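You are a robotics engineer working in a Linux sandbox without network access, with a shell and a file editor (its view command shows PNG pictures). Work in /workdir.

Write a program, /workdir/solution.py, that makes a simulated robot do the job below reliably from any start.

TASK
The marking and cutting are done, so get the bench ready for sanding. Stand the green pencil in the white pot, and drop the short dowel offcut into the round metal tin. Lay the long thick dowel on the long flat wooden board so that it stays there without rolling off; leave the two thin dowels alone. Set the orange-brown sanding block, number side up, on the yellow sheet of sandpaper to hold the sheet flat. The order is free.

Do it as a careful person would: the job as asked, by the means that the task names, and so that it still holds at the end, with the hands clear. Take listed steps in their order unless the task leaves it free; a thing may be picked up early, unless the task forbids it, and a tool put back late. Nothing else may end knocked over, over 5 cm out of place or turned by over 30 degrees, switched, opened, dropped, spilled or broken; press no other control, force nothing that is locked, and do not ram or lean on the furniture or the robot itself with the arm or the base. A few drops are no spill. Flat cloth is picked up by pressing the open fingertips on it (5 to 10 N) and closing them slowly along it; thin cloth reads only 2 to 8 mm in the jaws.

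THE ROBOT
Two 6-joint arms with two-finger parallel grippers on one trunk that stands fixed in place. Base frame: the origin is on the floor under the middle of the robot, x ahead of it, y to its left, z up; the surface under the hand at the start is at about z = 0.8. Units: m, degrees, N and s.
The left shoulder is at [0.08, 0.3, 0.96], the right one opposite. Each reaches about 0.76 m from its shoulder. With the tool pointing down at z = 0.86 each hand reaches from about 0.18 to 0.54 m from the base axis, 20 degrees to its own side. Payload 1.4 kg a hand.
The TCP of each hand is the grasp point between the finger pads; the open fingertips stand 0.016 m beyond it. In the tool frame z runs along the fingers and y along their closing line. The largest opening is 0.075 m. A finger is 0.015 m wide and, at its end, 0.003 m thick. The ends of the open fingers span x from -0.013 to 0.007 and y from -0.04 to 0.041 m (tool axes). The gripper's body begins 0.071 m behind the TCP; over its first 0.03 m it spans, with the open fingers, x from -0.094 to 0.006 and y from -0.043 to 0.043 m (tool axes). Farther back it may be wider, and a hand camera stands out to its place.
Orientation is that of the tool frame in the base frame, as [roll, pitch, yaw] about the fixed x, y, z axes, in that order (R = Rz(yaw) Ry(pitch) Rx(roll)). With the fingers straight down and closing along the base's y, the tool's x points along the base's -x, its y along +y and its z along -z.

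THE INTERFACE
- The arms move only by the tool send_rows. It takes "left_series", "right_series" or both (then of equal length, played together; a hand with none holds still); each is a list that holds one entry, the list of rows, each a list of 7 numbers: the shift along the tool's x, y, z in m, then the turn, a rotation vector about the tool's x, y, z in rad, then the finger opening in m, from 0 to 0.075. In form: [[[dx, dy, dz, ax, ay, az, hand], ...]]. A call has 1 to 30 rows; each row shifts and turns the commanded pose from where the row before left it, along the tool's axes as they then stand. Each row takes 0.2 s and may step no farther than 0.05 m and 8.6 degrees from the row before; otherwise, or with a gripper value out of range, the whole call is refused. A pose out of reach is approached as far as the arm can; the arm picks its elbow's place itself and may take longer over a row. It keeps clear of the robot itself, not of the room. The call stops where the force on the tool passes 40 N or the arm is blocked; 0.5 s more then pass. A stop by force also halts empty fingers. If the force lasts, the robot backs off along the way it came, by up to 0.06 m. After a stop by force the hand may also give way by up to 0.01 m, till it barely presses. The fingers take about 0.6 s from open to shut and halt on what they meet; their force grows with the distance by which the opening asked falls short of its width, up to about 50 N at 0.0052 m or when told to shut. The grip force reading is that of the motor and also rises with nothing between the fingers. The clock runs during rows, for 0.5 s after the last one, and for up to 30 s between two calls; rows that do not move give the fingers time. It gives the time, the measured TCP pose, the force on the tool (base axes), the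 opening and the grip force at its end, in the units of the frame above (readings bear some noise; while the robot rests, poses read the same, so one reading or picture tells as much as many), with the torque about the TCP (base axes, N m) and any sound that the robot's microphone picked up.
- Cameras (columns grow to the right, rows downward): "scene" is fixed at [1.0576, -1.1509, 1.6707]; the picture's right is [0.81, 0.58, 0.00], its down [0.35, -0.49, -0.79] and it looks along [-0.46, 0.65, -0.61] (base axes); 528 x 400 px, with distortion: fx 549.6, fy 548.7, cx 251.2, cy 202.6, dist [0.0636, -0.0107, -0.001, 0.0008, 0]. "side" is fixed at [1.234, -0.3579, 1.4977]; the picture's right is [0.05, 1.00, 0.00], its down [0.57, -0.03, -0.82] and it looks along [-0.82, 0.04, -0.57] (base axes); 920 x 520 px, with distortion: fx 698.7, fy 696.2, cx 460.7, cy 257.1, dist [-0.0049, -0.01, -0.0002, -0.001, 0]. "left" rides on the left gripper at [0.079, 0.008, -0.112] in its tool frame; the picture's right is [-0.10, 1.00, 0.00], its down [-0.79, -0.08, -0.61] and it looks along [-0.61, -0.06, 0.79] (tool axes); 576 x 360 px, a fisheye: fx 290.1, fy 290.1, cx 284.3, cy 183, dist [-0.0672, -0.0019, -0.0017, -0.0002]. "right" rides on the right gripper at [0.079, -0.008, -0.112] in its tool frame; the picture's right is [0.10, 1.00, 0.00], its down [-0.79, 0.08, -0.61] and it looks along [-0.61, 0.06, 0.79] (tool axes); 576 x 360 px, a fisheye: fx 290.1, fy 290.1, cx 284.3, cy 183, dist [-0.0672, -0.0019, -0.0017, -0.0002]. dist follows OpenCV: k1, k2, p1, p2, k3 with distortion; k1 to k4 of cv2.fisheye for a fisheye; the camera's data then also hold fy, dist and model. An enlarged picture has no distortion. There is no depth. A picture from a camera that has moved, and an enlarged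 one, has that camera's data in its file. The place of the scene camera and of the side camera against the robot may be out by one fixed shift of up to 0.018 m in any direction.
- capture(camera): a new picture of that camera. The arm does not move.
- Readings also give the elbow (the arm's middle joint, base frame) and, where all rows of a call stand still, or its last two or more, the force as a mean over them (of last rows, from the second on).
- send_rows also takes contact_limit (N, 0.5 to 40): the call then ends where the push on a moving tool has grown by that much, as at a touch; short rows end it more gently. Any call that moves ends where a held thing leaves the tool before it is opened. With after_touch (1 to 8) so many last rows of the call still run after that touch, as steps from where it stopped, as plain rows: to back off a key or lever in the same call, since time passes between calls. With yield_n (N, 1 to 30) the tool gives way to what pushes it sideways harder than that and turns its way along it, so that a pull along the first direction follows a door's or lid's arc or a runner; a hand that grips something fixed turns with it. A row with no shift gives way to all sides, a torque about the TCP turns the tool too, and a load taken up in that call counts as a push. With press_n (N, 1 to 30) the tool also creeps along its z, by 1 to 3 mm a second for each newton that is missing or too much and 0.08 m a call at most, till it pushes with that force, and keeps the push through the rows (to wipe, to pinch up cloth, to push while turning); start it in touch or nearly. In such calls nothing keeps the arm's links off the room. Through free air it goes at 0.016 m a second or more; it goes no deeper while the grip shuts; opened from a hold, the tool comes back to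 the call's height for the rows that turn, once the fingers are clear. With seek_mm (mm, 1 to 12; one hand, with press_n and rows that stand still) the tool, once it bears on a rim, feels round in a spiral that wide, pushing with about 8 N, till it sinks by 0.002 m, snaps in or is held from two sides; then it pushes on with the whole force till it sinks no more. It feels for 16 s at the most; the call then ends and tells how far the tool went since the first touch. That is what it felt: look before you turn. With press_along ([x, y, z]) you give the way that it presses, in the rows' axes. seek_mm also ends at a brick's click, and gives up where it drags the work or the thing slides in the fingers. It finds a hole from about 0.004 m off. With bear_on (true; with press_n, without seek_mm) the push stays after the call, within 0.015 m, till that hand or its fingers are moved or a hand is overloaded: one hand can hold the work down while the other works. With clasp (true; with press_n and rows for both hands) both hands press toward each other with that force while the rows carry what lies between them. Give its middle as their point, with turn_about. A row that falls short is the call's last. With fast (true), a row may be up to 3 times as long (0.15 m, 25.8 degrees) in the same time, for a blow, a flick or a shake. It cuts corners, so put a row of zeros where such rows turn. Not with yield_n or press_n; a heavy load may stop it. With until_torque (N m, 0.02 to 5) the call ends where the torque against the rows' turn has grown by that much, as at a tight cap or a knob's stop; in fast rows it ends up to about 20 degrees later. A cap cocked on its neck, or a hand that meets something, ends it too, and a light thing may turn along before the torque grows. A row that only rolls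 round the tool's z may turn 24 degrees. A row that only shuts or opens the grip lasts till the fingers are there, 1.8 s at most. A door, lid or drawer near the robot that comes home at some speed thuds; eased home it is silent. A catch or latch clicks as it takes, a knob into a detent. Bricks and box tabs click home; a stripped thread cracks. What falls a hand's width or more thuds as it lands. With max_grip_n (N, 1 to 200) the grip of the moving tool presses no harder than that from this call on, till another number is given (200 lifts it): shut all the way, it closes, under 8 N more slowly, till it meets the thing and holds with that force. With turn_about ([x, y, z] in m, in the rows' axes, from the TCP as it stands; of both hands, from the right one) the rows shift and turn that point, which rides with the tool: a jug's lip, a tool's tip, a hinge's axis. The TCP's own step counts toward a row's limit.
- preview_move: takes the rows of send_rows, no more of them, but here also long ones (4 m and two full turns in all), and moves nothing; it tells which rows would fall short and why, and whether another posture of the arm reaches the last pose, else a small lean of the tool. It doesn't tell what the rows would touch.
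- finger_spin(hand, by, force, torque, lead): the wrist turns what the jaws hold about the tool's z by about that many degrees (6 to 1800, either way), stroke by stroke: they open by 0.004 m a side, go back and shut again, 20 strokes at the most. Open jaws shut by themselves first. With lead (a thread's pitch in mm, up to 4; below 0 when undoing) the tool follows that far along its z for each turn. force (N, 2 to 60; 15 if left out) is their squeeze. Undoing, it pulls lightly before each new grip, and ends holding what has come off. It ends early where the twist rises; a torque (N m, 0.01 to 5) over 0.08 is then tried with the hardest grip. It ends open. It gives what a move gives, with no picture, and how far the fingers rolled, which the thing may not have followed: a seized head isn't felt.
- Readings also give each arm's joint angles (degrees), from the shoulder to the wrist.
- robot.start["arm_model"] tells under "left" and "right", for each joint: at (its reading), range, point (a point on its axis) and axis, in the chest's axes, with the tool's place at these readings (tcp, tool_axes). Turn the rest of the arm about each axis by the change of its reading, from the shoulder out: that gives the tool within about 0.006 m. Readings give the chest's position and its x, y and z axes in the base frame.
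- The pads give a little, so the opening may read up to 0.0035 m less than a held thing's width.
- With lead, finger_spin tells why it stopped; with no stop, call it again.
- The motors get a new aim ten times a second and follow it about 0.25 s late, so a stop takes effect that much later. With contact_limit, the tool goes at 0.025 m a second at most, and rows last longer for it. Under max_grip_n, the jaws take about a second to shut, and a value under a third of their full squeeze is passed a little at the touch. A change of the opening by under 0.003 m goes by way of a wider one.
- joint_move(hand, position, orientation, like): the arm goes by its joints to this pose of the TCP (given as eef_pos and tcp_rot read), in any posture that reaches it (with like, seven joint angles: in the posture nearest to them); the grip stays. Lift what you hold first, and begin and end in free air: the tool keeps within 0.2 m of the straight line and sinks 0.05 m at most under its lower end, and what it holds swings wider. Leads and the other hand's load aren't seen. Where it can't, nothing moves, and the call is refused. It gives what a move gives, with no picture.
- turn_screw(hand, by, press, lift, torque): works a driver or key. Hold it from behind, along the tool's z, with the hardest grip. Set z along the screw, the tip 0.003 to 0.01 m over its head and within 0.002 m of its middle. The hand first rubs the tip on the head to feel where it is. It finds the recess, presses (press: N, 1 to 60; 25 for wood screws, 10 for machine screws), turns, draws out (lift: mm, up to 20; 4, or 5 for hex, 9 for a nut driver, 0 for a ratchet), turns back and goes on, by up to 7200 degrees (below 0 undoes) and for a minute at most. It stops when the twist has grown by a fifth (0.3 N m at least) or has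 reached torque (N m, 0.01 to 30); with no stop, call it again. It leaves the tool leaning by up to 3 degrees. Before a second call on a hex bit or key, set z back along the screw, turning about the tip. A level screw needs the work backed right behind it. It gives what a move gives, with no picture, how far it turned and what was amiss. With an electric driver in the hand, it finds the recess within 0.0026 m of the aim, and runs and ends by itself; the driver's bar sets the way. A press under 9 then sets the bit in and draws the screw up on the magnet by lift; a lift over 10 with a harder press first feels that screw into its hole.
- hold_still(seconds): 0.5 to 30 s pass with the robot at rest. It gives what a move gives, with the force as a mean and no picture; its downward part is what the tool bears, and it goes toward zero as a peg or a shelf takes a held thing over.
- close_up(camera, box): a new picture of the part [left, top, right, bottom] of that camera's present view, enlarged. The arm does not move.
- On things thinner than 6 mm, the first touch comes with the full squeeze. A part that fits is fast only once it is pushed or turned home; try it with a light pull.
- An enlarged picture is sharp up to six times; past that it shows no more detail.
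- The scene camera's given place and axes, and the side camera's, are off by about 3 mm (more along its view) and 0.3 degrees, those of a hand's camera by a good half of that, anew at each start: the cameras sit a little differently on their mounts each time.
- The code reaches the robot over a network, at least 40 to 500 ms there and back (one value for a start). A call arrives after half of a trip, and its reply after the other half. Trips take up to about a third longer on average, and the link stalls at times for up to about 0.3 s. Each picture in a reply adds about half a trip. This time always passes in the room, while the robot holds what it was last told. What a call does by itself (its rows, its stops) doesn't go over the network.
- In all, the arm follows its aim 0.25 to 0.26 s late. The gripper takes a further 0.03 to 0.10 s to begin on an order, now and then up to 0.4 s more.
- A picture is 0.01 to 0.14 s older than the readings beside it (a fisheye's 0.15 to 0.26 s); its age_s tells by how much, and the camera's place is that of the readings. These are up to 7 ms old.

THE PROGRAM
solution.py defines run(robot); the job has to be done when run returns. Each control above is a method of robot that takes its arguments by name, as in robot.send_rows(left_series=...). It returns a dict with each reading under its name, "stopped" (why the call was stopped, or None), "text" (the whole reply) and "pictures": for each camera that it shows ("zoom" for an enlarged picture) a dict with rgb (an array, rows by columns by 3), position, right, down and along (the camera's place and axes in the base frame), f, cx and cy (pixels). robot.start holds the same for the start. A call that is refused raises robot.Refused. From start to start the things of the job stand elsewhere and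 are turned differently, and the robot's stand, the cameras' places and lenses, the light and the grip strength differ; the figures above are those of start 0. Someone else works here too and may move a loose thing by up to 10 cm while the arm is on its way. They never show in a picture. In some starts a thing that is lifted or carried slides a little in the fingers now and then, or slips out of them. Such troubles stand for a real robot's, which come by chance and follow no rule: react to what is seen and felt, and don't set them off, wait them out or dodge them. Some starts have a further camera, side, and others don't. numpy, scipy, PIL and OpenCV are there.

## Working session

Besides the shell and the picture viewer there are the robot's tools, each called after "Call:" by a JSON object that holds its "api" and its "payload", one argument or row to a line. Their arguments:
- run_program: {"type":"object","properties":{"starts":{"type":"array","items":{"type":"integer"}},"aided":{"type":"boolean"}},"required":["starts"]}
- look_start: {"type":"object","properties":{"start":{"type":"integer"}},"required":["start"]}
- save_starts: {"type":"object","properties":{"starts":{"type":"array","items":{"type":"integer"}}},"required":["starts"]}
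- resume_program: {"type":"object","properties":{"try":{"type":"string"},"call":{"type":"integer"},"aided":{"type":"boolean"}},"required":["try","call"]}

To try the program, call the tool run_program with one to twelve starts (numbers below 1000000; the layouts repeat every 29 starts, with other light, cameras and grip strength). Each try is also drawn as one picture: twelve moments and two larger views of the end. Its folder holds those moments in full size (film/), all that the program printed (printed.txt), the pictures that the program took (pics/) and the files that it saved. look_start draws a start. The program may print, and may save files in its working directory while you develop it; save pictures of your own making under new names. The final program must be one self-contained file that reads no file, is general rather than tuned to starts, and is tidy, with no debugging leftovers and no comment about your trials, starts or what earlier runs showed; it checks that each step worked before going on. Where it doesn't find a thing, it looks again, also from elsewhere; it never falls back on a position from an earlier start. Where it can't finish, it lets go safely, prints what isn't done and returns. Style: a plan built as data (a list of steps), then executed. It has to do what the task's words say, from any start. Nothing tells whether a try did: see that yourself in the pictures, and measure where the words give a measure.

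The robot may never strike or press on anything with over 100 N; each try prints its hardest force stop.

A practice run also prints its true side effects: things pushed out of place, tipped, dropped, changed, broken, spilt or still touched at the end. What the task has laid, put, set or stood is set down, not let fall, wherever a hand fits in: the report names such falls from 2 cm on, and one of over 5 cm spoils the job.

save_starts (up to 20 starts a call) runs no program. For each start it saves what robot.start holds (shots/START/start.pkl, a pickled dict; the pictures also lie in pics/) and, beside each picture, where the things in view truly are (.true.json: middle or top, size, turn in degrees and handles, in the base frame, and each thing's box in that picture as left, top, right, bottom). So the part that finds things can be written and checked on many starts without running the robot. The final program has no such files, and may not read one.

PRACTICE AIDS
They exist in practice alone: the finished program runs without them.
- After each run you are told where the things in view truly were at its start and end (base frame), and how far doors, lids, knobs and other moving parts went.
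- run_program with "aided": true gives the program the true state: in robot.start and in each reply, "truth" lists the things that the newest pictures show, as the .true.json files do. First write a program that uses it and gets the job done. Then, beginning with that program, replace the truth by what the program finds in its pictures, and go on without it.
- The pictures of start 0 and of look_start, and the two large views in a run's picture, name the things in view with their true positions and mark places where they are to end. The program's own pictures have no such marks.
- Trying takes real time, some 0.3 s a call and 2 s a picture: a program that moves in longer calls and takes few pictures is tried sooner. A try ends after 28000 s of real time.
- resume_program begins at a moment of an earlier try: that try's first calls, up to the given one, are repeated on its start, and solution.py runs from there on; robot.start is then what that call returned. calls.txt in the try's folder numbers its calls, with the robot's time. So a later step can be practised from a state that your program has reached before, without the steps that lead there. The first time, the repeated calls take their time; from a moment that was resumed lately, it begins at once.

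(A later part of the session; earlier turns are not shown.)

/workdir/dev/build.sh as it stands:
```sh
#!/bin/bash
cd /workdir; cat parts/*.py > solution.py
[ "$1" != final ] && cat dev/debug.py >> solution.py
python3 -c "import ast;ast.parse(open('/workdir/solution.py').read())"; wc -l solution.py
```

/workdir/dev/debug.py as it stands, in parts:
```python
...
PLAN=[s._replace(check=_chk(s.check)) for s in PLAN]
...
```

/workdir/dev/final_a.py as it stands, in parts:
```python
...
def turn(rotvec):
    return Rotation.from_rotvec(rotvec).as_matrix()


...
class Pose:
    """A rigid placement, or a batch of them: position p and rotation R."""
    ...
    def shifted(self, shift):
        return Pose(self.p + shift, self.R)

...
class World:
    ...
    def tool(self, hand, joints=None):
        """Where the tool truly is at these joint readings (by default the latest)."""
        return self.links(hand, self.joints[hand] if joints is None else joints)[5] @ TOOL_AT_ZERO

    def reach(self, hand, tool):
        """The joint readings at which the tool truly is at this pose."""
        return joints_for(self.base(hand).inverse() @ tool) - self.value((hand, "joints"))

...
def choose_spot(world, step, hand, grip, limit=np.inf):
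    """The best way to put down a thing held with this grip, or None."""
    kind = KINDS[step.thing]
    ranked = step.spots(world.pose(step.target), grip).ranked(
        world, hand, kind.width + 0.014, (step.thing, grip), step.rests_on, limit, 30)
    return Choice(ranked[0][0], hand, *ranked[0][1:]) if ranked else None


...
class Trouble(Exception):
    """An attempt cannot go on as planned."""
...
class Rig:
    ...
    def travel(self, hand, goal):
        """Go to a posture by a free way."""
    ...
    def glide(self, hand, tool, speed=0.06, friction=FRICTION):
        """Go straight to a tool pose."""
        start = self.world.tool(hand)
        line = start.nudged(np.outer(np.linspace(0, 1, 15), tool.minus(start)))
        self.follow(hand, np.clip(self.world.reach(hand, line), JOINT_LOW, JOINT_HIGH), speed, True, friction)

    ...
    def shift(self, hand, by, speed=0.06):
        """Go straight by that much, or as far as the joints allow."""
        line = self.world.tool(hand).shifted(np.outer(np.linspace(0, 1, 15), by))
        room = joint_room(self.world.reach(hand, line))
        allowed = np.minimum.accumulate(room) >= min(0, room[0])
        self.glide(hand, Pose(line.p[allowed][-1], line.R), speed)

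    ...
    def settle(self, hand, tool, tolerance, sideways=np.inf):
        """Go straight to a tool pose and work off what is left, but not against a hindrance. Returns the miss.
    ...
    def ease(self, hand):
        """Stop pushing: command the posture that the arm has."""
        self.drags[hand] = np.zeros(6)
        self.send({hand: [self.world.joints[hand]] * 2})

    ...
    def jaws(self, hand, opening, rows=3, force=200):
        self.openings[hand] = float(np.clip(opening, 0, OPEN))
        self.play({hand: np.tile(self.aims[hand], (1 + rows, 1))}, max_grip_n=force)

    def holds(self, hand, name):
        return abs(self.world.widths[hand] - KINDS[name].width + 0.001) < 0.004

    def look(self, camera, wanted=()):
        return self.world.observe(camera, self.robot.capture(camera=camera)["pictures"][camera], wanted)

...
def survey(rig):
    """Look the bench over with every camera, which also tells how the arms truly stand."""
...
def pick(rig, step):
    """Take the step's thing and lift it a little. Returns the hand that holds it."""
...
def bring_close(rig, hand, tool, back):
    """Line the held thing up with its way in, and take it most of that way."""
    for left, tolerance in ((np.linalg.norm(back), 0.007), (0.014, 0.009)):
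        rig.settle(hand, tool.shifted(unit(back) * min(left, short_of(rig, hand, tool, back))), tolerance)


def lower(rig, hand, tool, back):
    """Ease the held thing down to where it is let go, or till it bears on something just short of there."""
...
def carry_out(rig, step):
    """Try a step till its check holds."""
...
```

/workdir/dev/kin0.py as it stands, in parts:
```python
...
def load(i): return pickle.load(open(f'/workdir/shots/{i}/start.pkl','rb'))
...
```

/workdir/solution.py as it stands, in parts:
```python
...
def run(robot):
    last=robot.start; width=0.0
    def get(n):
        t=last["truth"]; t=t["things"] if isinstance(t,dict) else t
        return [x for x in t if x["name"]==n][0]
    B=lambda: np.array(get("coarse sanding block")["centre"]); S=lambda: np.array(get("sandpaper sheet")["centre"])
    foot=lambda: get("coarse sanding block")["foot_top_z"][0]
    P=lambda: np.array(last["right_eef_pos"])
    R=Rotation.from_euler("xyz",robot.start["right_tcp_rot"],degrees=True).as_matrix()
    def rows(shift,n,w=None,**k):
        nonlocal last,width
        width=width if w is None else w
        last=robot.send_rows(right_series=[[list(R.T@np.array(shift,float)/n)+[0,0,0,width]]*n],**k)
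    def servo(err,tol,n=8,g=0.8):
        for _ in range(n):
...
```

```bash
cd /workdir/dev; cat > exp_set.py <<'EOF'

def run(robot):
    rig=Rig(robot); w=rig.world; last=[robot.start]; on=rig.note
    def note(r): last[0]=r; on(r)
    rig.note=note
    def get(n):
        t=last[0]["truth"]; t=t["things"] if isinstance(t,dict) else t
        return [x for x in t if x["name"]==n][0]
    blk=lambda:get("coarse sanding block"); B=lambda:np.array(blk()["centre"]); S=lambda:np.array(get("sandpaper sheet")["centre"])
    n=lambda d:int(round(np.linalg.norm(d[:2])*1e3)); res={}; rng=np.random.default_rng(int(abs(w.joints['left'].sum())*1e6))
    try:
        survey(rig); step=PLAN[2]; carry_out(rig,PLAN[0]); hand=pick(rig,step)
        c=choose_spot(w,step,hand,w.loads[hand][1]); rig.travel(hand,w.reach(hand,c.tool.shifted(c.back)))
        for cam in (hand,'scene','side'): rig.look(cam,['block'])
        c=choose_spot(w,step,hand,w.loads[hand][1]); bring_close(rig,hand,c.tool,c.back); lower(rig,hand,c.tool.shifted(-UP*.003),c.back)
        R0=c.tool.R; rig.look(hand); rig.jaws(hand,0.,4,8); foot=blk()['foot_top_z'][0]; off=w.tool(hand).p-B(); w.loads[hand]=None; rig.jaws(hand,.07,8,8); home=S()
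        print(hand,'tilt',np.degrees(np.arccos(-R0[2,2])).round())
        for cyc in range(VARIANT_CYCLES):
            v=VARIANTS[cyc%len(VARIANTS)]; gap,mode=v; s0=S()
            rig.jaws(hand,.075,2); rig.settle(hand,Pose(B()+off,R0),.002); rig.jaws(hand,0.,5)
            if not rig.holds(hand,'block'): raise Trouble('miss')
            rig.ease(hand); t0=w.tool(hand); b0=B(); rig.shift(hand,UP*.022)
            aim=t0.shifted((S()-b0)*[1,1,0]); tilt=turn(t0.R[:,1]*np.radians(rng.normal(0,1.2))); centre=b0+(aim.p-t0.p)
            aim=Pose(centre+tilt@(aim.p-centre),tilt@aim.R)
            rig.settle(hand,aim.shifted(UP*.02),.003); rig.settle(hand,aim.shifted(UP*.014),.009)
            dz=(B()[2]-.8165)-(w.tool(hand).p[2]-aim.p[2]); aim=aim.shifted(UP*(gap/1e3-dz+rng.normal(0,.002)))
            s1=S(); ease=rig.ease
            if mode!='ease': rig.ease=lambda h:None
            if mode=='once': rig.glide(hand,aim,.02)
            else: lower(rig,hand,aim,UP*.042)
            rig.ease=ease; f=round((blk()['foot_top_z'][0]-.8)*1e3); b2,s2=B(),S()
            rig.jaws(hand,0.,4,8); rig.jaws(hand,.07,8,8)
            res.setdefault(v,[]).append((f,n(s1-s0),n(s2-s1),n(S()-s2),n(B()-b2)))
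            if blk()['tilt']>10: raise Trouble('tipped')
            if n(S()-home)>70: raise Trouble('wandered')
    except Exception as t: print('END',repr(t))
    import json; json.dump({str(k):v for k,v in res.items()},open('res.json','w'))
    for v,r in res.items():
        r=np.array(r); print(v,len(r),'sheet moves >=4:',sorted((r[:,2]+r[:,3])[r[:,2]+r[:,3]>=4].tolist()),'block>=4',sorted(r[r[:,4]>=4,4].tolist()),'lift>=4',sorted(r[r[:,1]>=4,1].tolist()))
VARIANTS=[(3,'ease'),(-2,'ease'),(-2,'keep'),(-6,'once')]
VARIANT_CYCLES=72
EOF
./build.sh final; cat exp_set.py >> ../solution.py
```

```text
1776 solution.py
```

Call:
{"api": "run_program", "payload": {
  "starts": [270,228,229,231,235,236],
  "aided": true
}}

```text
start 270: the program ran to its end; ended at 1271 s after 823 calls; force stops 0; side effects: rod was pushed out of place; rod was pushed out of place; sandpaper was pushed out of place; sandpaper is still touched; picture: runs/033_start270/film.png
truly, at the start (base frame, m): pencil middle [0.457, -0.264, 0.804], turned 76.0 degrees; pen pot middle [0.528, -0.622, 0.85], turned 133.0 degrees; dowel end middle [0.636, -0.506, 0.815], turned -145.0 degrees; scrap tin middle [0.586, -0.388, 0.835], turned -111.0 degrees; thick four-spot dowel middle [0.4, -0.33, 0.816], turned 90.0 degrees; backer board top top [0.281, -0.332, 0.838], turned 93.0 degrees; coarse sanding block middle [0.532, 0.08, 0.816], turned 26.0 degrees; sandpaper sheet middle [0.52, -0.11, 0.8], its own corners [[0.599, -0.154, 0.8], [0.579, -0.041, 0.8], [0.441, -0.065, 0.8], [0.461, -0.179, 0.8]], 100% lying open; tape measure middle [0.29, 0.32, 0.833], turned 110.0 degrees; backer board middle [0.281, -0.332, 0.819], turned 93.0 degrees; sander switch middle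 [0.401, 0.507, 0.887], slid to 0.0 (shut 0.0, open 0.016); palm sander middle [0.365, 0.524, 0.867], turned 164.0 degrees; fine sanding block middle [0.65, 0.33, 0.816], turned 82.0 degrees; battery pack middle [0.289, 0.568, 0.885], turned 162.0 degrees; thin dowel middle [0.697, -0.24, 0.808], turned 90.0 degrees; thin dowel middle [0.736, -0.27, 0.808], turned 90.0 degrees
truly, at the end (base frame, m): pencil middle [0.456, -0.267, 0.804], turned 78.0 degrees; pen pot middle [0.528, -0.622, 0.85], turned 133.0 degrees; dowel end middle [0.636, -0.506, 0.815], turned -145.0 degrees; scrap tin middle [0.586, -0.388, 0.835], turned -111.0 degrees; thick four-spot dowel middle [0.282, -0.332, 0.854], turned 93.0 degrees; backer board top top [0.281, -0.332, 0.838], turned 93.0 degrees; coarse sanding block middle [0.659, -0.117, 0.816], turned -17.0 degrees; sandpaper sheet middle [0.596, -0.141, 0.8], its own corners [[0.686, -0.145, 0.8], [0.617, -0.053, 0.8], [0.505, -0.138, 0.8], [0.575, -0.229, 0.8]], 100% lying open; thin dowel middle [0.738, -0.24, 0.808], turned 89.0 degrees; thin dowel middle [0.757, -0.27, 0.808], turned 89.0 degrees; tape measure middle [0.29, 0.32, 0.833], turned 110.0 degrees; sander switch middle [0.401, 0.507, 0.887], slid to 0.0 (shut 0.0, open 0.016); palm sander middle [0.365, 0.524, 0.867], turned 164.0 degrees; battery pack middle [0.289, 0.568, 0.885], turned 162.0 degrees; backer board middle [0.281, -0.332, 0.819], turned 93.0 degrees; fine sanding block middle [0.65, 0.33, 0.816], turned 82.0 degrees
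truly, parts that move: sander switch slides from 0 (shut) to 16 (open) mm: 0 at the start, 0 to 0 on the way, 0 at the end; drill direction switch slides from -6 (shut) to 6 (open) mm: 6 at the start, 6 to 6 on the way, 6 at the end
right tilt 30.0
END Trouble('miss')
(3, 'ease') 16 sheet moves >=4: [4] block>=4 [4, 9] lift>=4 [4, 4, 5]
(-2, 'ease') 16 sheet moves >=4: [5, 5, 9] block>=4 [] lift>=4 [4, 4]
(-2, 'keep') 16 sheet moves >=4: [4, 4, 4, 5, 5, 8, 18] block>=4 [4, 4, 7] lift>=4 [4, 4]
(-6, 'once') 16 sheet moves >=4: [4, 5, 5, 6, 7, 7, 8, 8, 9, 9] block>=4 [4, 71] lift>=4 [4, 4, 4, 4, 4, 4, 4, 4]

start 228: the program ran to its end; ended at 633 s after 403 calls; force stops 0; side effects: sandpaper was pushed out of place; picture: runs/033_start228/film.png
truly, at the start (base frame, m): pencil middle [0.589, -0.471, 0.804], turned 125.0 degrees; pen pot middle [0.545, -0.627, 0.85], turned 167.0 degrees; dowel end middle [0.683, -0.524, 0.815], turned -128.0 degrees; scrap tin middle [0.561, -0.281, 0.835], turned -73.0 degrees; thick four-spot dowel middle [0.45, -0.33, 0.816], turned 90.0 degrees; backer board top top [0.331, -0.332, 0.838], turned 93.0 degrees; coarse sanding block middle [0.584, 0.035, 0.816], turned -63.0 degrees; sandpaper sheet middle [0.57, -0.11, 0.8], its own corners [[0.649, -0.154, 0.8], [0.629, -0.041, 0.8], [0.491, -0.065, 0.8], [0.511, -0.179, 0.8]], 100% lying open; tape measure middle [0.34, 0.32, 0.833], turned 110.0 degrees; sander switch middle [0.451, 0.507, 0.887], slid to 0.0 (shut 0.0, open 0.016); palm sander middle [0.415, 0.524, 0.867], turned 164.0 degrees; battery pack middle [0.339, 0.568, 0.885], turned 162.0 degrees; fine sanding block middle [0.7, 0.33, 0.816], turned 82.0 degrees; backer board middle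 [0.331, -0.332, 0.819], turned 93.0 degrees; cordless drill middle [0.399, -0.858, 0.936], turned -62.0 degrees; battery pack middle [0.398, -0.856, 0.823], turned -62.0 degrees
truly, at the end (base frame, m): pencil middle [0.589, -0.471, 0.804], turned 125.0 degrees; pen pot middle [0.545, -0.627, 0.85], turned 167.0 degrees; dowel end middle [0.683, -0.524, 0.815], turned -128.0 degrees; scrap tin middle [0.561, -0.281, 0.835], turned -73.0 degrees; thick four-spot dowel middle [0.332, -0.331, 0.854], turned 93.0 degrees; backer board top top [0.331, -0.332, 0.838], turned 93.0 degrees; coarse sanding block middle [0.509, -0.068, 0.816], turned -21.0 degrees; sandpaper sheet middle [0.51, -0.069, 0.8], its own corners [[0.581, -0.125, 0.8], [0.578, -0.01, 0.8], [0.438, -0.013, 0.8], [0.441, -0.128, 0.8]], 100% lying open; backer board middle [0.331, -0.332, 0.819], turned 93.0 degrees; thin dowel middle [0.747, -0.24, 0.808], turned 90.0 degrees; thin dowel middle [0.786, -0.27, 0.808], turned 90.0 degrees; tape measure middle [0.34, 0.32, 0.833], turned 110.0 degrees; fine sanding block middle [0.7, 0.33, 0.816], turned 82.0 degrees
truly, parts that move: sander switch slides from 0 (shut) to 16 (open) mm: 0 at the start, 0 to 0 on the way, 0 at the end; drill direction switch slides from -6 (shut) to 6 (open) mm: 6 at the start, 6 to 6 on the way, 6 at the end; drill trigger slides from 0 (shut) to 10 (open) mm: -0 at the start, -0 to -0 on the way, -0 at the end
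left tilt 48.0
END Trouble('wandered')
(3, 'ease') 7 sheet moves >=4: [20] block>=4 [9] lift>=4 [4, 4, 4, 4, 4, 5]
(-2, 'ease') 6 sheet moves >=4: [4, 5] block>=4 [58] lift>=4 [4, 4, 4]
(-2, 'keep') 6 sheet moves >=4: [4] block>=4 [] lift>=4 [4, 5, 6]
(-6, 'once') 6 sheet moves >=4: [] block>=4 [] lift>=4 [4, 4, 4]

start 229: the program ran to its end; ended at 511 s after 307 calls; force stops 0; side effects: sanding block tipped; sandpaper is still touched; coarse sanding block was let fall 2 cm into its place; picture: runs/033_start229/film.png
truly, at the start (base frame, m): pencil middle [0.456, -0.341, 0.804], turned 100.0 degrees; pen pot middle [0.501, -0.674, 0.85], turned 143.0 degrees; dowel end middle [0.551, -0.482, 0.815], turned 37.0 degrees; scrap tin middle [0.571, -0.369, 0.835], turned 12.0 degrees; thick four-spot dowel middle [0.387, -0.355, 0.816], turned 91.0 degrees; backer board top top [0.281, -0.382, 0.838], turned 93.0 degrees; coarse sanding block middle [0.568, 0.092, 0.816], turned -151.0 degrees; sandpaper sheet middle [0.52, -0.16, 0.8], its own corners [[0.599, -0.204, 0.8], [0.579, -0.091, 0.8], [0.441, -0.115, 0.8], [0.461, -0.229, 0.8]], 100% lying open; tape measure middle [0.29, 0.27, 0.833], turned 110.0 degrees; sander switch middle [0.401, 0.457, 0.887], slid to 0.0 (shut 0.0, open 0.016); backer board middle [0.281, -0.382, 0.819], turned 93.0 degrees; palm sander middle [0.365, 0.474, 0.867], turned 164.0 degrees; battery pack middle [0.289, 0.518, 0.885], turned 162.0 degrees; fine sanding block middle [0.65, 0.28, 0.816], turned 82.0 degrees; thin dowel middle [0.697, -0.29, 0.808], turned 90.0 degrees; thin dowel middle [0.736, -0.32, 0.808], turned 90.0 degrees
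truly, at the end (base frame, m): pencil middle [0.456, -0.341, 0.804], turned 100.0 degrees; pen pot middle [0.501, -0.674, 0.85], turned 143.0 degrees; dowel end middle [0.551, -0.482, 0.815], turned 37.0 degrees; scrap tin middle [0.571, -0.369, 0.835], turned 12.0 degrees; thick four-spot dowel middle [0.281, -0.382, 0.854], turned 93.0 degrees; backer board top top [0.281, -0.382, 0.838], turned 93.0 degrees; coarse sanding block middle [0.566, -0.145, 0.832], turned -152.0 degrees; sandpaper sheet middle [0.54, -0.167, 0.8], its own corners [[0.624, -0.201, 0.8], [0.589, -0.091, 0.8], [0.455, -0.133, 0.8], [0.49, -0.243, 0.8]], 100% lying open; thin dowel middle [0.697, -0.29, 0.808], turned 90.0 degrees; tape measure middle [0.29, 0.27, 0.833], turned 110.0 degrees; sander switch middle [0.401, 0.457, 0.887], slid to 0.0 (shut 0.0, open 0.016); thin dowel middle [0.736, -0.32, 0.808], turned 90.0 degrees; palm sander middle [0.365, 0.474, 0.867], turned 164.0 degrees; battery pack middle [0.289, 0.518, 0.885], turned 162.0 degrees; backer board middle [0.281, -0.382, 0.819], turned 93.0 degrees; fine sanding block middle [0.65, 0.28, 0.816], turned 82.0 degrees
truly, parts that move: sander switch slides from 0 (shut) to 16 (open) mm: 0 at the start, 0 to 0 on the way, 0 at the end
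right tilt 41.0
END Trouble('tipped')
(3, 'ease') 5 sheet moves >=4: [4] block>=4 [] lift>=4 [5]
(-2, 'ease') 5 sheet moves >=4: [6, 6] block>=4 [] lift>=4 []
(-2, 'keep') 5 sheet moves >=4: [4, 6] block>=4 [] lift>=4 []
(-6, 'once') 5 sheet moves >=4: [8, 9] block>=4 [31] lift>=4 [4]

start 231: the program ran to its end; ended at 288 s after 167 calls; force stops 0; side effects: sanding block is still touched; sandpaper is still touched; picture: runs/033_start231/film.png
truly, at the start (base frame, m): pencil middle [0.501, -0.429, 0.804], turned 85.0 degrees; pen pot middle [0.644, -0.598, 0.85], turned 96.0 degrees; dowel end middle [0.571, -0.594, 0.815], turned 84.0 degrees; scrap tin middle [0.619, -0.363, 0.835], turned 53.0 degrees; thick four-spot dowel middle [0.45, -0.38, 0.816], turned 90.0 degrees; backer board top top [0.331, -0.382, 0.838], turned 93.0 degrees; coarse sanding block middle [0.526, 0.036, 0.816], turned 90.0 degrees; sandpaper sheet middle [0.57, -0.16, 0.8], its own corners [[0.649, -0.204, 0.8], [0.629, -0.091, 0.8], [0.491, -0.115, 0.8], [0.511, -0.229, 0.8]], 100% lying open; tape measure middle [0.34, 0.27, 0.833], turned 110.0 degrees; sander switch middle [0.451, 0.457, 0.887], slid to 0.0 (shut 0.0, open 0.016); palm sander middle [0.415, 0.474, 0.867], turned 164.0 degrees; battery pack middle [0.339, 0.518, 0.885], turned 162.0 degrees; backer board middle [0.331, -0.382, 0.819], turned 93.0 degrees; fine sanding block middle [0.7, 0.28, 0.816], turned 82.0 degrees; cordless drill middle [0.399, -0.908, 0.936], turned -62.0 degrees; battery pack middle [0.398, -0.906, 0.823], turned -62.0 degrees
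truly, at the end (base frame, m): pencil middle [0.501, -0.429, 0.804], turned 85.0 degrees; pen pot middle [0.644, -0.598, 0.85], turned 96.0 degrees; dowel end middle [0.571, -0.594, 0.815], turned 84.0 degrees; scrap tin middle [0.619, -0.363, 0.835], turned 53.0 degrees; thick four-spot dowel middle [0.331, -0.382, 0.854], turned 93.0 degrees; backer board top top [0.331, -0.382, 0.838], turned 93.0 degrees; coarse sanding block middle [0.573, -0.158, 0.837], turned 10.0 degrees; sandpaper sheet middle [0.558, -0.162, 0.8], its own corners [[0.637, -0.206, 0.8], [0.616, -0.093, 0.8], [0.478, -0.118, 0.8], [0.499, -0.231, 0.8]], 100% lying open; thin dowel middle [0.747, -0.29, 0.808], turned 90.0 degrees; tape measure middle [0.34, 0.27, 0.833], turned 110.0 degrees; thin dowel middle [0.786, -0.32, 0.808], turned 90.0 degrees; palm sander middle [0.415, 0.474, 0.867], turned 164.0 degrees; backer board middle [0.331, -0.382, 0.819], turned 93.0 degrees
truly, parts that move: sander switch slides from 0 (shut) to 16 (open) mm: 0 at the start, 0 to 0 on the way, 0 at the end; drill direction switch slides from -6 (shut) to 6 (open) mm: 6 at the start, 6 to 6 on the way, 6 at the end
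right tilt 39.0
END Trouble('tipped')
(3, 'ease') 2 sheet moves >=4: [] block>=4 [11] lift>=4 [4]
(-2, 'ease') 2 sheet moves >=4: [] block>=4 [] lift>=4 [8]
(-2, 'keep') 2 sheet moves >=4: [5] block>=4 [7, 7] lift>=4 [4]
(-6, 'once') 1 sheet moves >=4: [6] block>=4 [] lift>=4 []

start 235: the program ran to its end; ended at 221 s after 116 calls; force stops 0; side effects: sanding block tipped; sanding block is still touched; picture: runs/033_start235/film.png
truly, at the start (base frame, m): pencil middle [0.452, -0.45, 0.804], turned -78.0 degrees; pen pot middle [0.48, -0.685, 0.85], turned -99.0 degrees; dowel end middle [0.59, -0.559, 0.815], turned -86.0 degrees; scrap tin middle [0.547, -0.447, 0.835], turned 172.0 degrees; thick four-spot dowel middle [0.4, -0.43, 0.816], turned 90.0 degrees; backer board top top [0.281, -0.432, 0.838], turned 93.0 degrees; coarse sanding block middle [0.531, -0.033, 0.816], turned 36.0 degrees; sandpaper sheet middle [0.52, -0.21, 0.8], its own corners [[0.599, -0.254, 0.8], [0.579, -0.141, 0.8], [0.441, -0.165, 0.8], [0.461, -0.279, 0.8]], 100% lying open; sander switch middle [0.401, 0.407, 0.887], slid to 0.0 (shut 0.0, open 0.016); palm sander middle [0.365, 0.424, 0.867], turned 164.0 degrees; tape measure middle [0.29, 0.22, 0.833], turned 110.0 degrees; battery pack middle [0.289, 0.468, 0.885], turned 162.0 degrees; backer board middle [0.281, -0.432, 0.819], turned 93.0 degrees; fine sanding block middle [0.65, 0.23, 0.816], turned 82.0 degrees; cordless drill middle [0.349, -0.958, 0.936], turned -62.0 degrees; battery pack middle [0.348, -0.956, 0.823], turned -62.0 degrees
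truly, at the end (base frame, m): pencil middle [0.452, -0.45, 0.804], turned -78.0 degrees; pen pot middle [0.48, -0.685, 0.85], turned -99.0 degrees; dowel end middle [0.59, -0.559, 0.815], turned -86.0 degrees; scrap tin middle [0.547, -0.447, 0.835], turned 172.0 degrees; thick four-spot dowel middle [0.278, -0.43, 0.854], turned 93.0 degrees; backer board top top [0.281, -0.432, 0.838], turned 93.0 degrees; coarse sanding block middle [0.525, -0.202, 0.834], turned 8.0 degrees; sandpaper sheet middle [0.515, -0.208, 0.8], its own corners [[0.593, -0.254, 0.8], [0.575, -0.141, 0.8], [0.436, -0.163, 0.8], [0.455, -0.276, 0.8]], 100% lying open; thin dowel middle [0.697, -0.34, 0.808], turned 90.0 degrees; tape measure middle [0.29, 0.22, 0.833], turned 110.0 degrees; palm sander middle [0.365, 0.424, 0.867], turned 164.0 degrees; thin dowel middle [0.736, -0.37, 0.808], turned 90.0 degrees; backer board middle [0.281, -0.432, 0.819], turned 93.0 degrees; fine sanding block middle [0.65, 0.23, 0.816], turned 82.0 degrees
truly, parts that move: sander switch slides from 0 (shut) to 16 (open) mm: 0 at the start, 0 to 0 on the way, 0 at the end; drill direction switch slides from -6 (shut) to 6 (open) mm: 6 at the start, 6 to 6 on the way, 6 at the end
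right tilt 30.0
END Trouble('tipped')
(3, 'ease') 1 sheet moves >=4: [] block>=4 [] lift>=4 []
(-2, 'ease') 1 sheet moves >=4: [] block>=4 [] lift>=4 []
(-2, 'keep') 1 sheet moves >=4: [] block>=4 [7] lift>=4 []

start 236: the program ran to its end; ended at 218 s after 110 calls; force stops 0; side effects: sanding block tipped; sanding block is still touched; picture: runs/033_start236/film.png
truly, at the start (base frame, m): pencil middle [0.466, -0.316, 0.804], turned -90.0 degrees; pen pot middle [0.539, -0.66, 0.85], turned 46.0 degrees; dowel end middle [0.525, -0.365, 0.815], turned 159.0 degrees; scrap tin middle [0.603, -0.263, 0.835], turned -56.0 degrees; thick four-spot dowel middle [0.4, -0.33, 0.816], turned 90.0 degrees; backer board top top [0.281, -0.332, 0.838], turned 93.0 degrees; coarse sanding block middle [0.473, 0.158, 0.816], turned 4.0 degrees; sandpaper sheet middle [0.52, -0.11, 0.8], its own corners [[0.599, -0.154, 0.8], [0.579, -0.041, 0.8], [0.441, -0.065, 0.8], [0.461, -0.179, 0.8]], 100% lying open; tape measure middle [0.29, 0.32, 0.833], turned 110.0 degrees; backer board middle [0.281, -0.332, 0.819], turned 93.0 degrees; sander switch middle [0.401, 0.507, 0.887], slid to 0.0 (shut 0.0, open 0.016); palm sander middle [0.365, 0.524, 0.867], turned 164.0 degrees; fine sanding block middle [0.65, 0.33, 0.816], turned 82.0 degrees; battery pack middle [0.289, 0.568, 0.885], turned 162.0 degrees; thin dowel middle [0.697, -0.24, 0.808], turned 90.0 degrees; thin dowel middle [0.736, -0.27, 0.808], turned 90.0 degrees
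truly, at the end (base frame, m): pencil middle [0.466, -0.316, 0.804], turned -90.0 degrees; pen pot middle [0.539, -0.66, 0.85], turned 46.0 degrees; dowel end middle [0.525, -0.365, 0.815], turned 159.0 degrees; scrap tin middle [0.603, -0.263, 0.835], turned -56.0 degrees; thick four-spot dowel middle [0.28, -0.333, 0.854], turned 93.0 degrees; backer board top top [0.281, -0.332, 0.838], turned 93.0 degrees; coarse sanding block middle [0.512, -0.106, 0.834], turned -17.0 degrees; sandpaper sheet middle [0.503, -0.102, 0.8], its own corners [[0.582, -0.145, 0.8], [0.561, -0.033, 0.8], [0.423, -0.059, 0.8], [0.445, -0.172, 0.8]], 100% lying open; thin dowel middle [0.697, -0.24, 0.808], turned 90.0 degrees; backer board middle [0.281, -0.332, 0.819], turned 93.0 degrees; thin dowel middle [0.736, -0.27, 0.808], turned 90.0 degrees
truly, parts that move: sander switch slides from 0 (shut) to 16 (open) mm: 0 at the start, 0 to 0 on the way, 0 at the end; drill direction switch slides from -6 (shut) to 6 (open) mm: 6 at the start, 6 to 6 on the way, 6 at the end
left tilt 40.0
END Trouble('tipped')
(3, 'ease') 1 sheet moves >=4: [] block>=4 [] lift>=4 [4]
(-2, 'ease') 1 sheet moves >=4: [14] block>=4 [5] lift>=4 [4]
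```

```bash
cd /workdir; cp dev/final_a.py solution.py; grep -n "def block_grips" -A24 parts/50_planning.py; grep -n "FINGERS\b" -B1 -A6 parts/20_robot.py | head -40; grep -n "def clearance\|def is_free\|def ranked" -A26 parts/50_planning.py | head -90; cd dev; python3 - <<'EOF'
import json,glob,cv2,numpy as np
for f in sorted(glob.glob('/workdir/runs/033*/res.json')):
    r=json.load(open(f)); print(f.split('/')[3])
    for k,v in r.items(): print('  ',k,' '.join('%d:%d/%d/%d/%d'%tuple(x) for x in v))
ims=[cv2.imread(f'/workdir/runs/033_start{i}/film.png')[600:,640:] for i in (229,231,235,236)]
cv2.imwrite('/workdir/viz/a.png',np.vstack([np.hstack(ims[:2]),np.hstack(ims[2:])]))
EOF
```

```text
204:def block_grips(pose):
205-    yaw, tilt, roll, along = combinations([0, 180], [-40, -30, -15, 0, 15, 30, 40, 48, 52], np.arange(-15, 16, 5),
206-                                          [0, -0.02, 0.02, -0.038, 0.038])
207-    costs = (tilt / 35) ** 2 + (roll / 4) ** 2 + (along / 0.03) ** 2
208-    return grips(pose, "block", yaw, tilt, roll, along, 0.004, 0.004, costs)
209-
210-
211-def level_spots(support, height, grip, yaw, x, y, costs, lift):
212-    """Tool poses that put a thing level at (x, y, yaw) in its support's frame."""
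213-    places = Pose(np.c_[x, y, np.full(len(x), height)], turn(np.outer(np.radians(yaw), UP)))
214-    return Options(support @ places @ grip, costs, UP * lift)
215-
216-
217-def along_board(board, grip):
218-    x = np.array([0, -0.025, 0.025])
219-    height = (KINDS["board"].size[2] + KINDS["dowel"].size[2]) / 2
220-    return level_spots(board, height, grip, 0 * x, x, 0 * x, (x / 0.025) ** 2, 0.028)
221-
222-
223-def onto_sheet(sheet, grip):
224-    yaw, x, y = combinations(np.arange(0, 360, 10), [0, -0.01, 0.01], [0, -0.012, 0.012])
225-    costs = 3 * np.sin(np.radians(yaw)) ** 2 + (np.hypot(x, y) / 0.012) ** 2
226-    gap = 0.003  # so as not to drag the sheet
227-    return level_spots(sheet, KINDS["block"].size[2] / 2 + gap, grip, yaw, x, y, costs, 0.042)
228-
74-                   [(-0.05, -0.045, 0.021), (-0.066, -0.094, 0.023), (-0.08, -0.094, 0.023)])
75:FINGERS = [(side, Solid(finger_part(sections, side), 0.007)) for side in (-1, 1) for sections in FINGER_SECTIONS]
76-PALM = [Solid(box((-0.094, -0.044, -0.101), (0.006, 0.044, -0.071)), 0.015),
77-        Solid(bar((-0.044, 0, -0.1), (-0.044, 0, -0.2), 0.032), 0.02)]
78-CAMERA_PARTS = [Solid(Pose((0.086, 0, -0.121), turn([0, -0.66, 0])).out(slab(0.024, 0.042, 0.024)), 0.012),
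79-                Solid(bar((-0.02, 0, -0.13), (0.08, 0, -0.122), 0.013), 0.015)]
80-ARM_LINKS = [(0, Solid(bar((0, 0, -0.07), (0, 0, 0.04), 0.05), 0.04)),
81-             (1, Solid(bar((0.02, 0, -0.03), (0.02, 0, 0.3), 0.05), 0.04)),
105:def is_free(world, hand, tool, back, opening, touching):
106-    """Whether the last stretch to a tool pose is still free."""
107-    joints = world.reach(hand, tool.shifted(np.outer((0, 0.4, 1), back)))
108-    return slack(world, hand, joints, opening, world.loads[hand], touching).min() > -0.002
109-
110-
111-def detours(world, hand, start, goal):
112-    """Series of postures that lead from one to another: directly, or over things at several heights."""
113-    heights = world.tool(hand, np.array([start, goal])).p[:, 2]
114-    levels = [heights, *(np.maximum(heights, heights.min() + up) for up in (0.02, 0.04, 0.07, 0.11, 0.16, 0.22, 0.28)),
115-              heights + 0.03, heights + 0.07, heights + (0.07, 0), heights + (0, 0.05)]
116-    ways = [[raised(world, hand, end, level - z) for end, z, level in zip((start, goal), heights, pair) if level > z]
117-            for pair in levels]
118-    # Where the wrist turns much, it may do so early or late, or over the parking place.
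119-    for first, last in [way for way in ways if len(way) == 2]:
120-        ways += [[first, np.r_[first[:3], last[3:]], last], [first, np.r_[last[:3], first[3:]], last]]
121-    ways += [[way[0], PARKED, way[1]] for way in ways if len(way) == 2]
122-    return [[start, *way, goal] for way in ways]
123-
124-
125-def route(world, hand, goal, opening):
126-    """A short way to a posture that keeps well clear of everything, as close-set postures, or None.
127-
128-    Where there is none, an empty hand first draws back along its fingers, and then also gives up some margin."""
129-    start, tool, load = world.joints[hand], world.tool(hand), world.loads[hand]
130-    needed = min(0.004, slack(world, hand, np.array([start, goal]), opening, load).min() - 0.003)
131-    best, least = None, np.inf
--
153:    def ranked(self, world, hand, opening, load=None, touching=(), limit=np.inf, count=120):
154-        """The reachable and free ones, as (cost, tool, back), cheapest first."""
155-        joints = np.stack([world.reach(hand, self.tools.shifted(part * self.backs)) for part in (0, 0.4, 1)], 1)
156-        room = joint_room(joints).min(1)
157-        costs = np.where(room > 2, self.costs + 4 * ramp(-room, -14, -2) ** 2, np.inf)
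158-        order, found = np.argsort(costs)[:(costs < limit).sum()], []
159-        for batch in np.array_split(order, range(count, len(order), count))[:6]:
160-            if len(batch) and not (found and costs[batch[0]] > min(found)[0]):
161-                spare = slack(world, hand, joints[batch].reshape(-1, 6), opening, load, touching).reshape(-1, 3).min(1)
162-                found += [(costs[k] + 4 * ramp(-s, -0.01, 0) ** 2, k) for k, s in zip(batch, spare) if s > 0]
163-        return [(cost, self.tools[k], self.backs[k]) for cost, k in sorted(found) if cost < limit]
164-
165-
166-def combinations(*values):
167-    return [column.ravel() for column in np.meshgrid(*values)]
168-
169-
170-def grips(pose, name, yaw, tilt, roll, along, depth, gap, costs, rise=0.0):
171-    """Tool poses that straddle a thing: its middle line lies at least depth beyond the TCP, and the fingertips stay
172-    gap above what it rests on. Yaw and along refer to the thing's own x axis."""
173-    kind = KINDS[name]
174-    R = pose.R @ Rotation.from_euler("ZX", np.c_[yaw, roll], degrees=True).as_matrix() @ tool_axes(0 * yaw, tilt)
175-    tips = box((-0.008, -kind.opening / 2, TIP), (0.007, kind.opening / 2, TIP))
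176-    lowest = (R[:, 2] @ tips.T).min(1)
177-    depth = np.maximum(depth, (gap - kind.size[2] / 2 - rise - lowest) / -R[:, 2, 2])
178-    tools = Pose(pose.out(along[:, None] * (1, 0, 0)) + np.outer(rise, UP) - depth[:, None] * R[:, :, 2], R)
179-    return Options(tools, costs, (kind.size[2] + 0.035) * unit(UP - 0.7 * R[:, :, 2]))
033_start228
   (3, 'ease') 4:4/0/0/1 3:5/0/0/0 0:4/10/10/0 4:4/0/1/9 8:4/0/0/1 1:4/0/0/0 5:3/0/0/0
   (-2, 'ease') 0:0/0/1/0 0:4/4/0/0 0:2/3/0/0 0:3/1/4/58 0:4/2/1/1 5:4/0/0/0
   (-2, 'keep') 0:5/1/0/0 0:6/0/0/0 0:2/1/0/1 0:2/3/1/0 0:4/0/1/1 0:2/1/2/3
   (-6, 'once') 6:3/0/0/1 0:3/1/1/0 0:3/1/1/0 0:4/0/1/1 0:4/1/0/0 0:4/2/1/0
033_start229
   (3, 'ease') 3:1/0/0/1 0:2/1/1/0 0:1/1/1/0 0:5/0/0/0 0:3/1/3/1
   (-2, 'ease') 0:3/5/1/1 0:1/2/1/1 0:1/2/0/0 0:2/0/1/1 0:0/5/1/0
   (-2, 'keep') 0:3/1/0/0 0:2/1/0/0 0:3/6/0/0 0:1/1/0/1 0:1/3/1/1
   (-6, 'once') 0:1/1/1/1 0:3/2/1/0 0:3/6/3/2 0:1/1/0/0 0:4/5/3/31
033_start231
   (3, 'ease') 4:2/0/2/11 0:4/0/1/1
   (-2, 'ease') 0:8/1/1/1 2:2/0/0/1
   (-2, 'keep') 0:4/2/3/7 0:1/1/1/7
   (-6, 'once') 0:3/3/3/2
033_start235
   (3, 'ease') 4:3/0/0/0
   (-2, 'ease') 1:1/0/0/0
   (-2, 'keep') 0:2/0/0/7
033_start236
   (3, 'ease') 0:4/1/0/1
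   (-2, 'ease') 0:4/2/12/5
033_start270
   (3, 'ease') 0:2/1/0/0 2:1/0/0/0 1:1/0/0/0 5:3/0/0/0 1:4/0/0/0 2:4/0/4/4 0:1/0/0/0 0:1/0/0/0 0:3/0/0/0 4:5/0/1/9 2:2/0/0/1 1:3/0/1/0 6:3/0/0/1 0:3/0/2/0 0:1/0/1/0 3:1/0/2/3
   (-2, 'ease') 0:4/9/0/0 0:2/1/1/1 0:1/2/0/0 0:4/0/0/0 0:3/4/1/1 0:3/0/0/0 0:3/0/0/0 5:0/0/0/2 0:1/1/1/0 0:1/1/0/0 0:2/1/1/1 0:0/1/1/0 0:3/2/0/1 0:2/0/0/0 0:2/3/2/1 0:1/0/1/0
   (-2, 'keep') 1:3/0/0/0 0:2/3/1/0 0:1/4/1/3 0:4/1/1/1 0:4/1/1/3 0:2/5/0/7 0:1/17/1/2 0:3/1/1/1 0:2/1/1/1 0:1/1/3/4 0:1/3/1/1 0:1/1/0/0 0:2/2/1/1 0:2/1/0/0 0:2/1/1/4 0:1/7/1/1
   (-6, 'once') 0:2/4/1/1 0:3/2/0/0 0:4/7/1/1 0:3/2/2/3 0:1/1/0/0 0:4/3/0/1 0:4/8/1/1 0:2/4/2/1 0:1/2/5/4 0:4/0/1/2 0:1/8/1/2 0:4/4/1/0 0:4/5/3/2 0:2/1/0/1 0:4/1/0/1 0:4/3/4/71
```

View /workdir/viz/a.png

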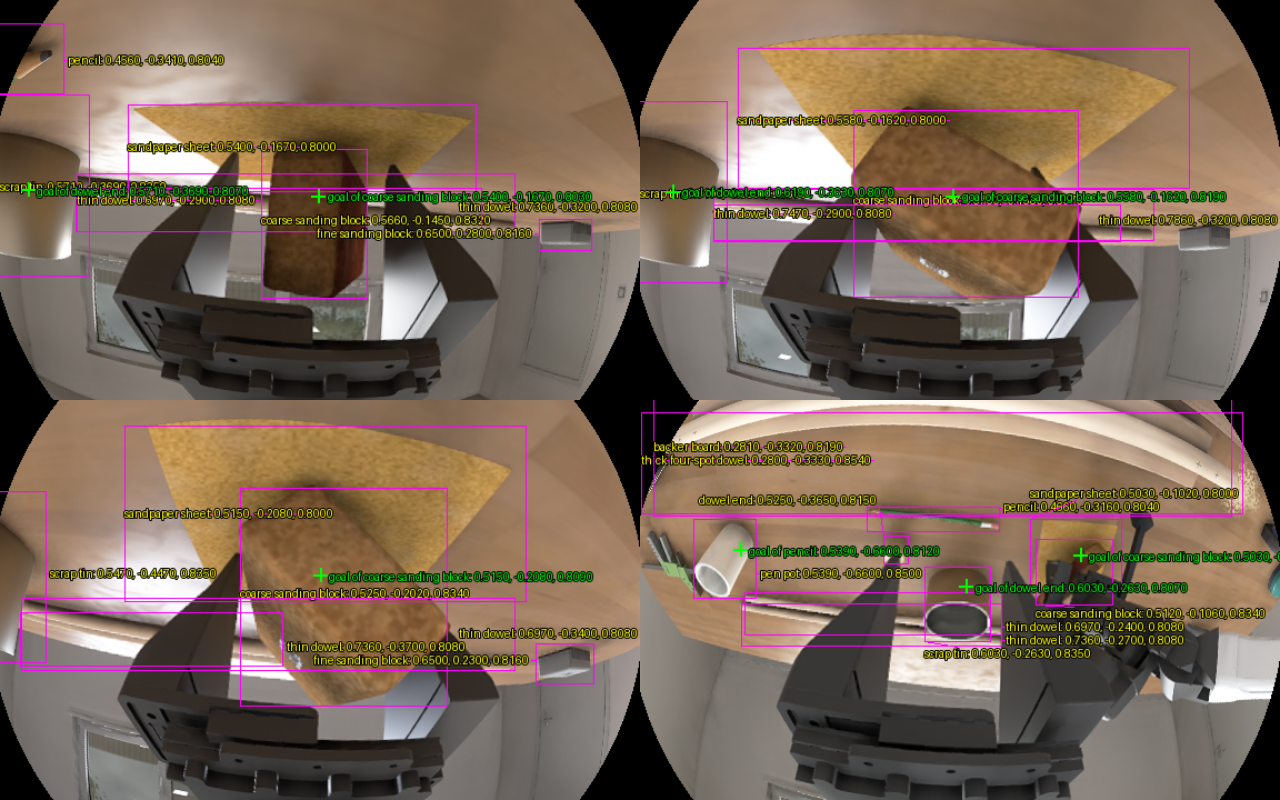

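```bash
cd /workdir; md5sum solution.py dev/final_a.py; wc -l solution.py; ls; ls parts dev; ls runs 2>/dev/null | tail -5
```

```text
d31bff8eb6f976fc5b062316fb4bb0ad  solution.py
d31bff8eb6f976fc5b062316fb4bb0ad  dev/final_a.py
1776 solution.py
__pycache__
dev
parts
parts_v1
parts_v2
parts_v3
parts_v4
parts_v5
parts_v6
parts_v7
parts_v8
pics
runs
shots
solution.py
start0
viz
dev:
V.pkl
build.sh
cam0.py
col0.pkl
col0.py
core0.py
debug.py
e.py
ed.py
err0.pkl
err0.py
err1.py
err2.py
err3.py
exhead.py
exp_lag.py
exp_release.py
exp_set.py
final_a.py
fp.txt
fr0.py
fr1.py
fr2.py
hack_back.py
kin.py
kin0.py
lib.py
mc1.txt
mc2.txt
mont.py
pm.py
pnp.pkl
pnp.py
reach.py
s1.txt
s2.txt
sh.sh
t_a.py
t_ax.py
t_b.py
t_bl.py
t_c.py
t_cal.py
t_cl.py
t_clasp.py
t_d.py
t_dl.py
t_drop.py
t_e.py
t_f.py
t_find.py
t_fp.py
t_g.py
t_h.py
t_held.py
t_l.py
t_lag.py
t_log.py
t_m.py
t_mc.py
t_mc2.py
t_ms.py
t_over.py
t_plan.py
t_push.py
t_r.py
t_r2.py
t_reg.py
t_rel.py
t_rows.py
t_s2.py
t_sheet.py
t_skew.py
t_sl.py
t_survey.py
t_tape.py
t_tmp.py
tab.py
tr.py
vv.py

parts:
10_geometry.py
20_robot.py
30_vision.py
40_world.py
50_planning.py
60_rig.py
70_job.py
033_start229
033_start231
033_start235
033_start236
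033_start270
```

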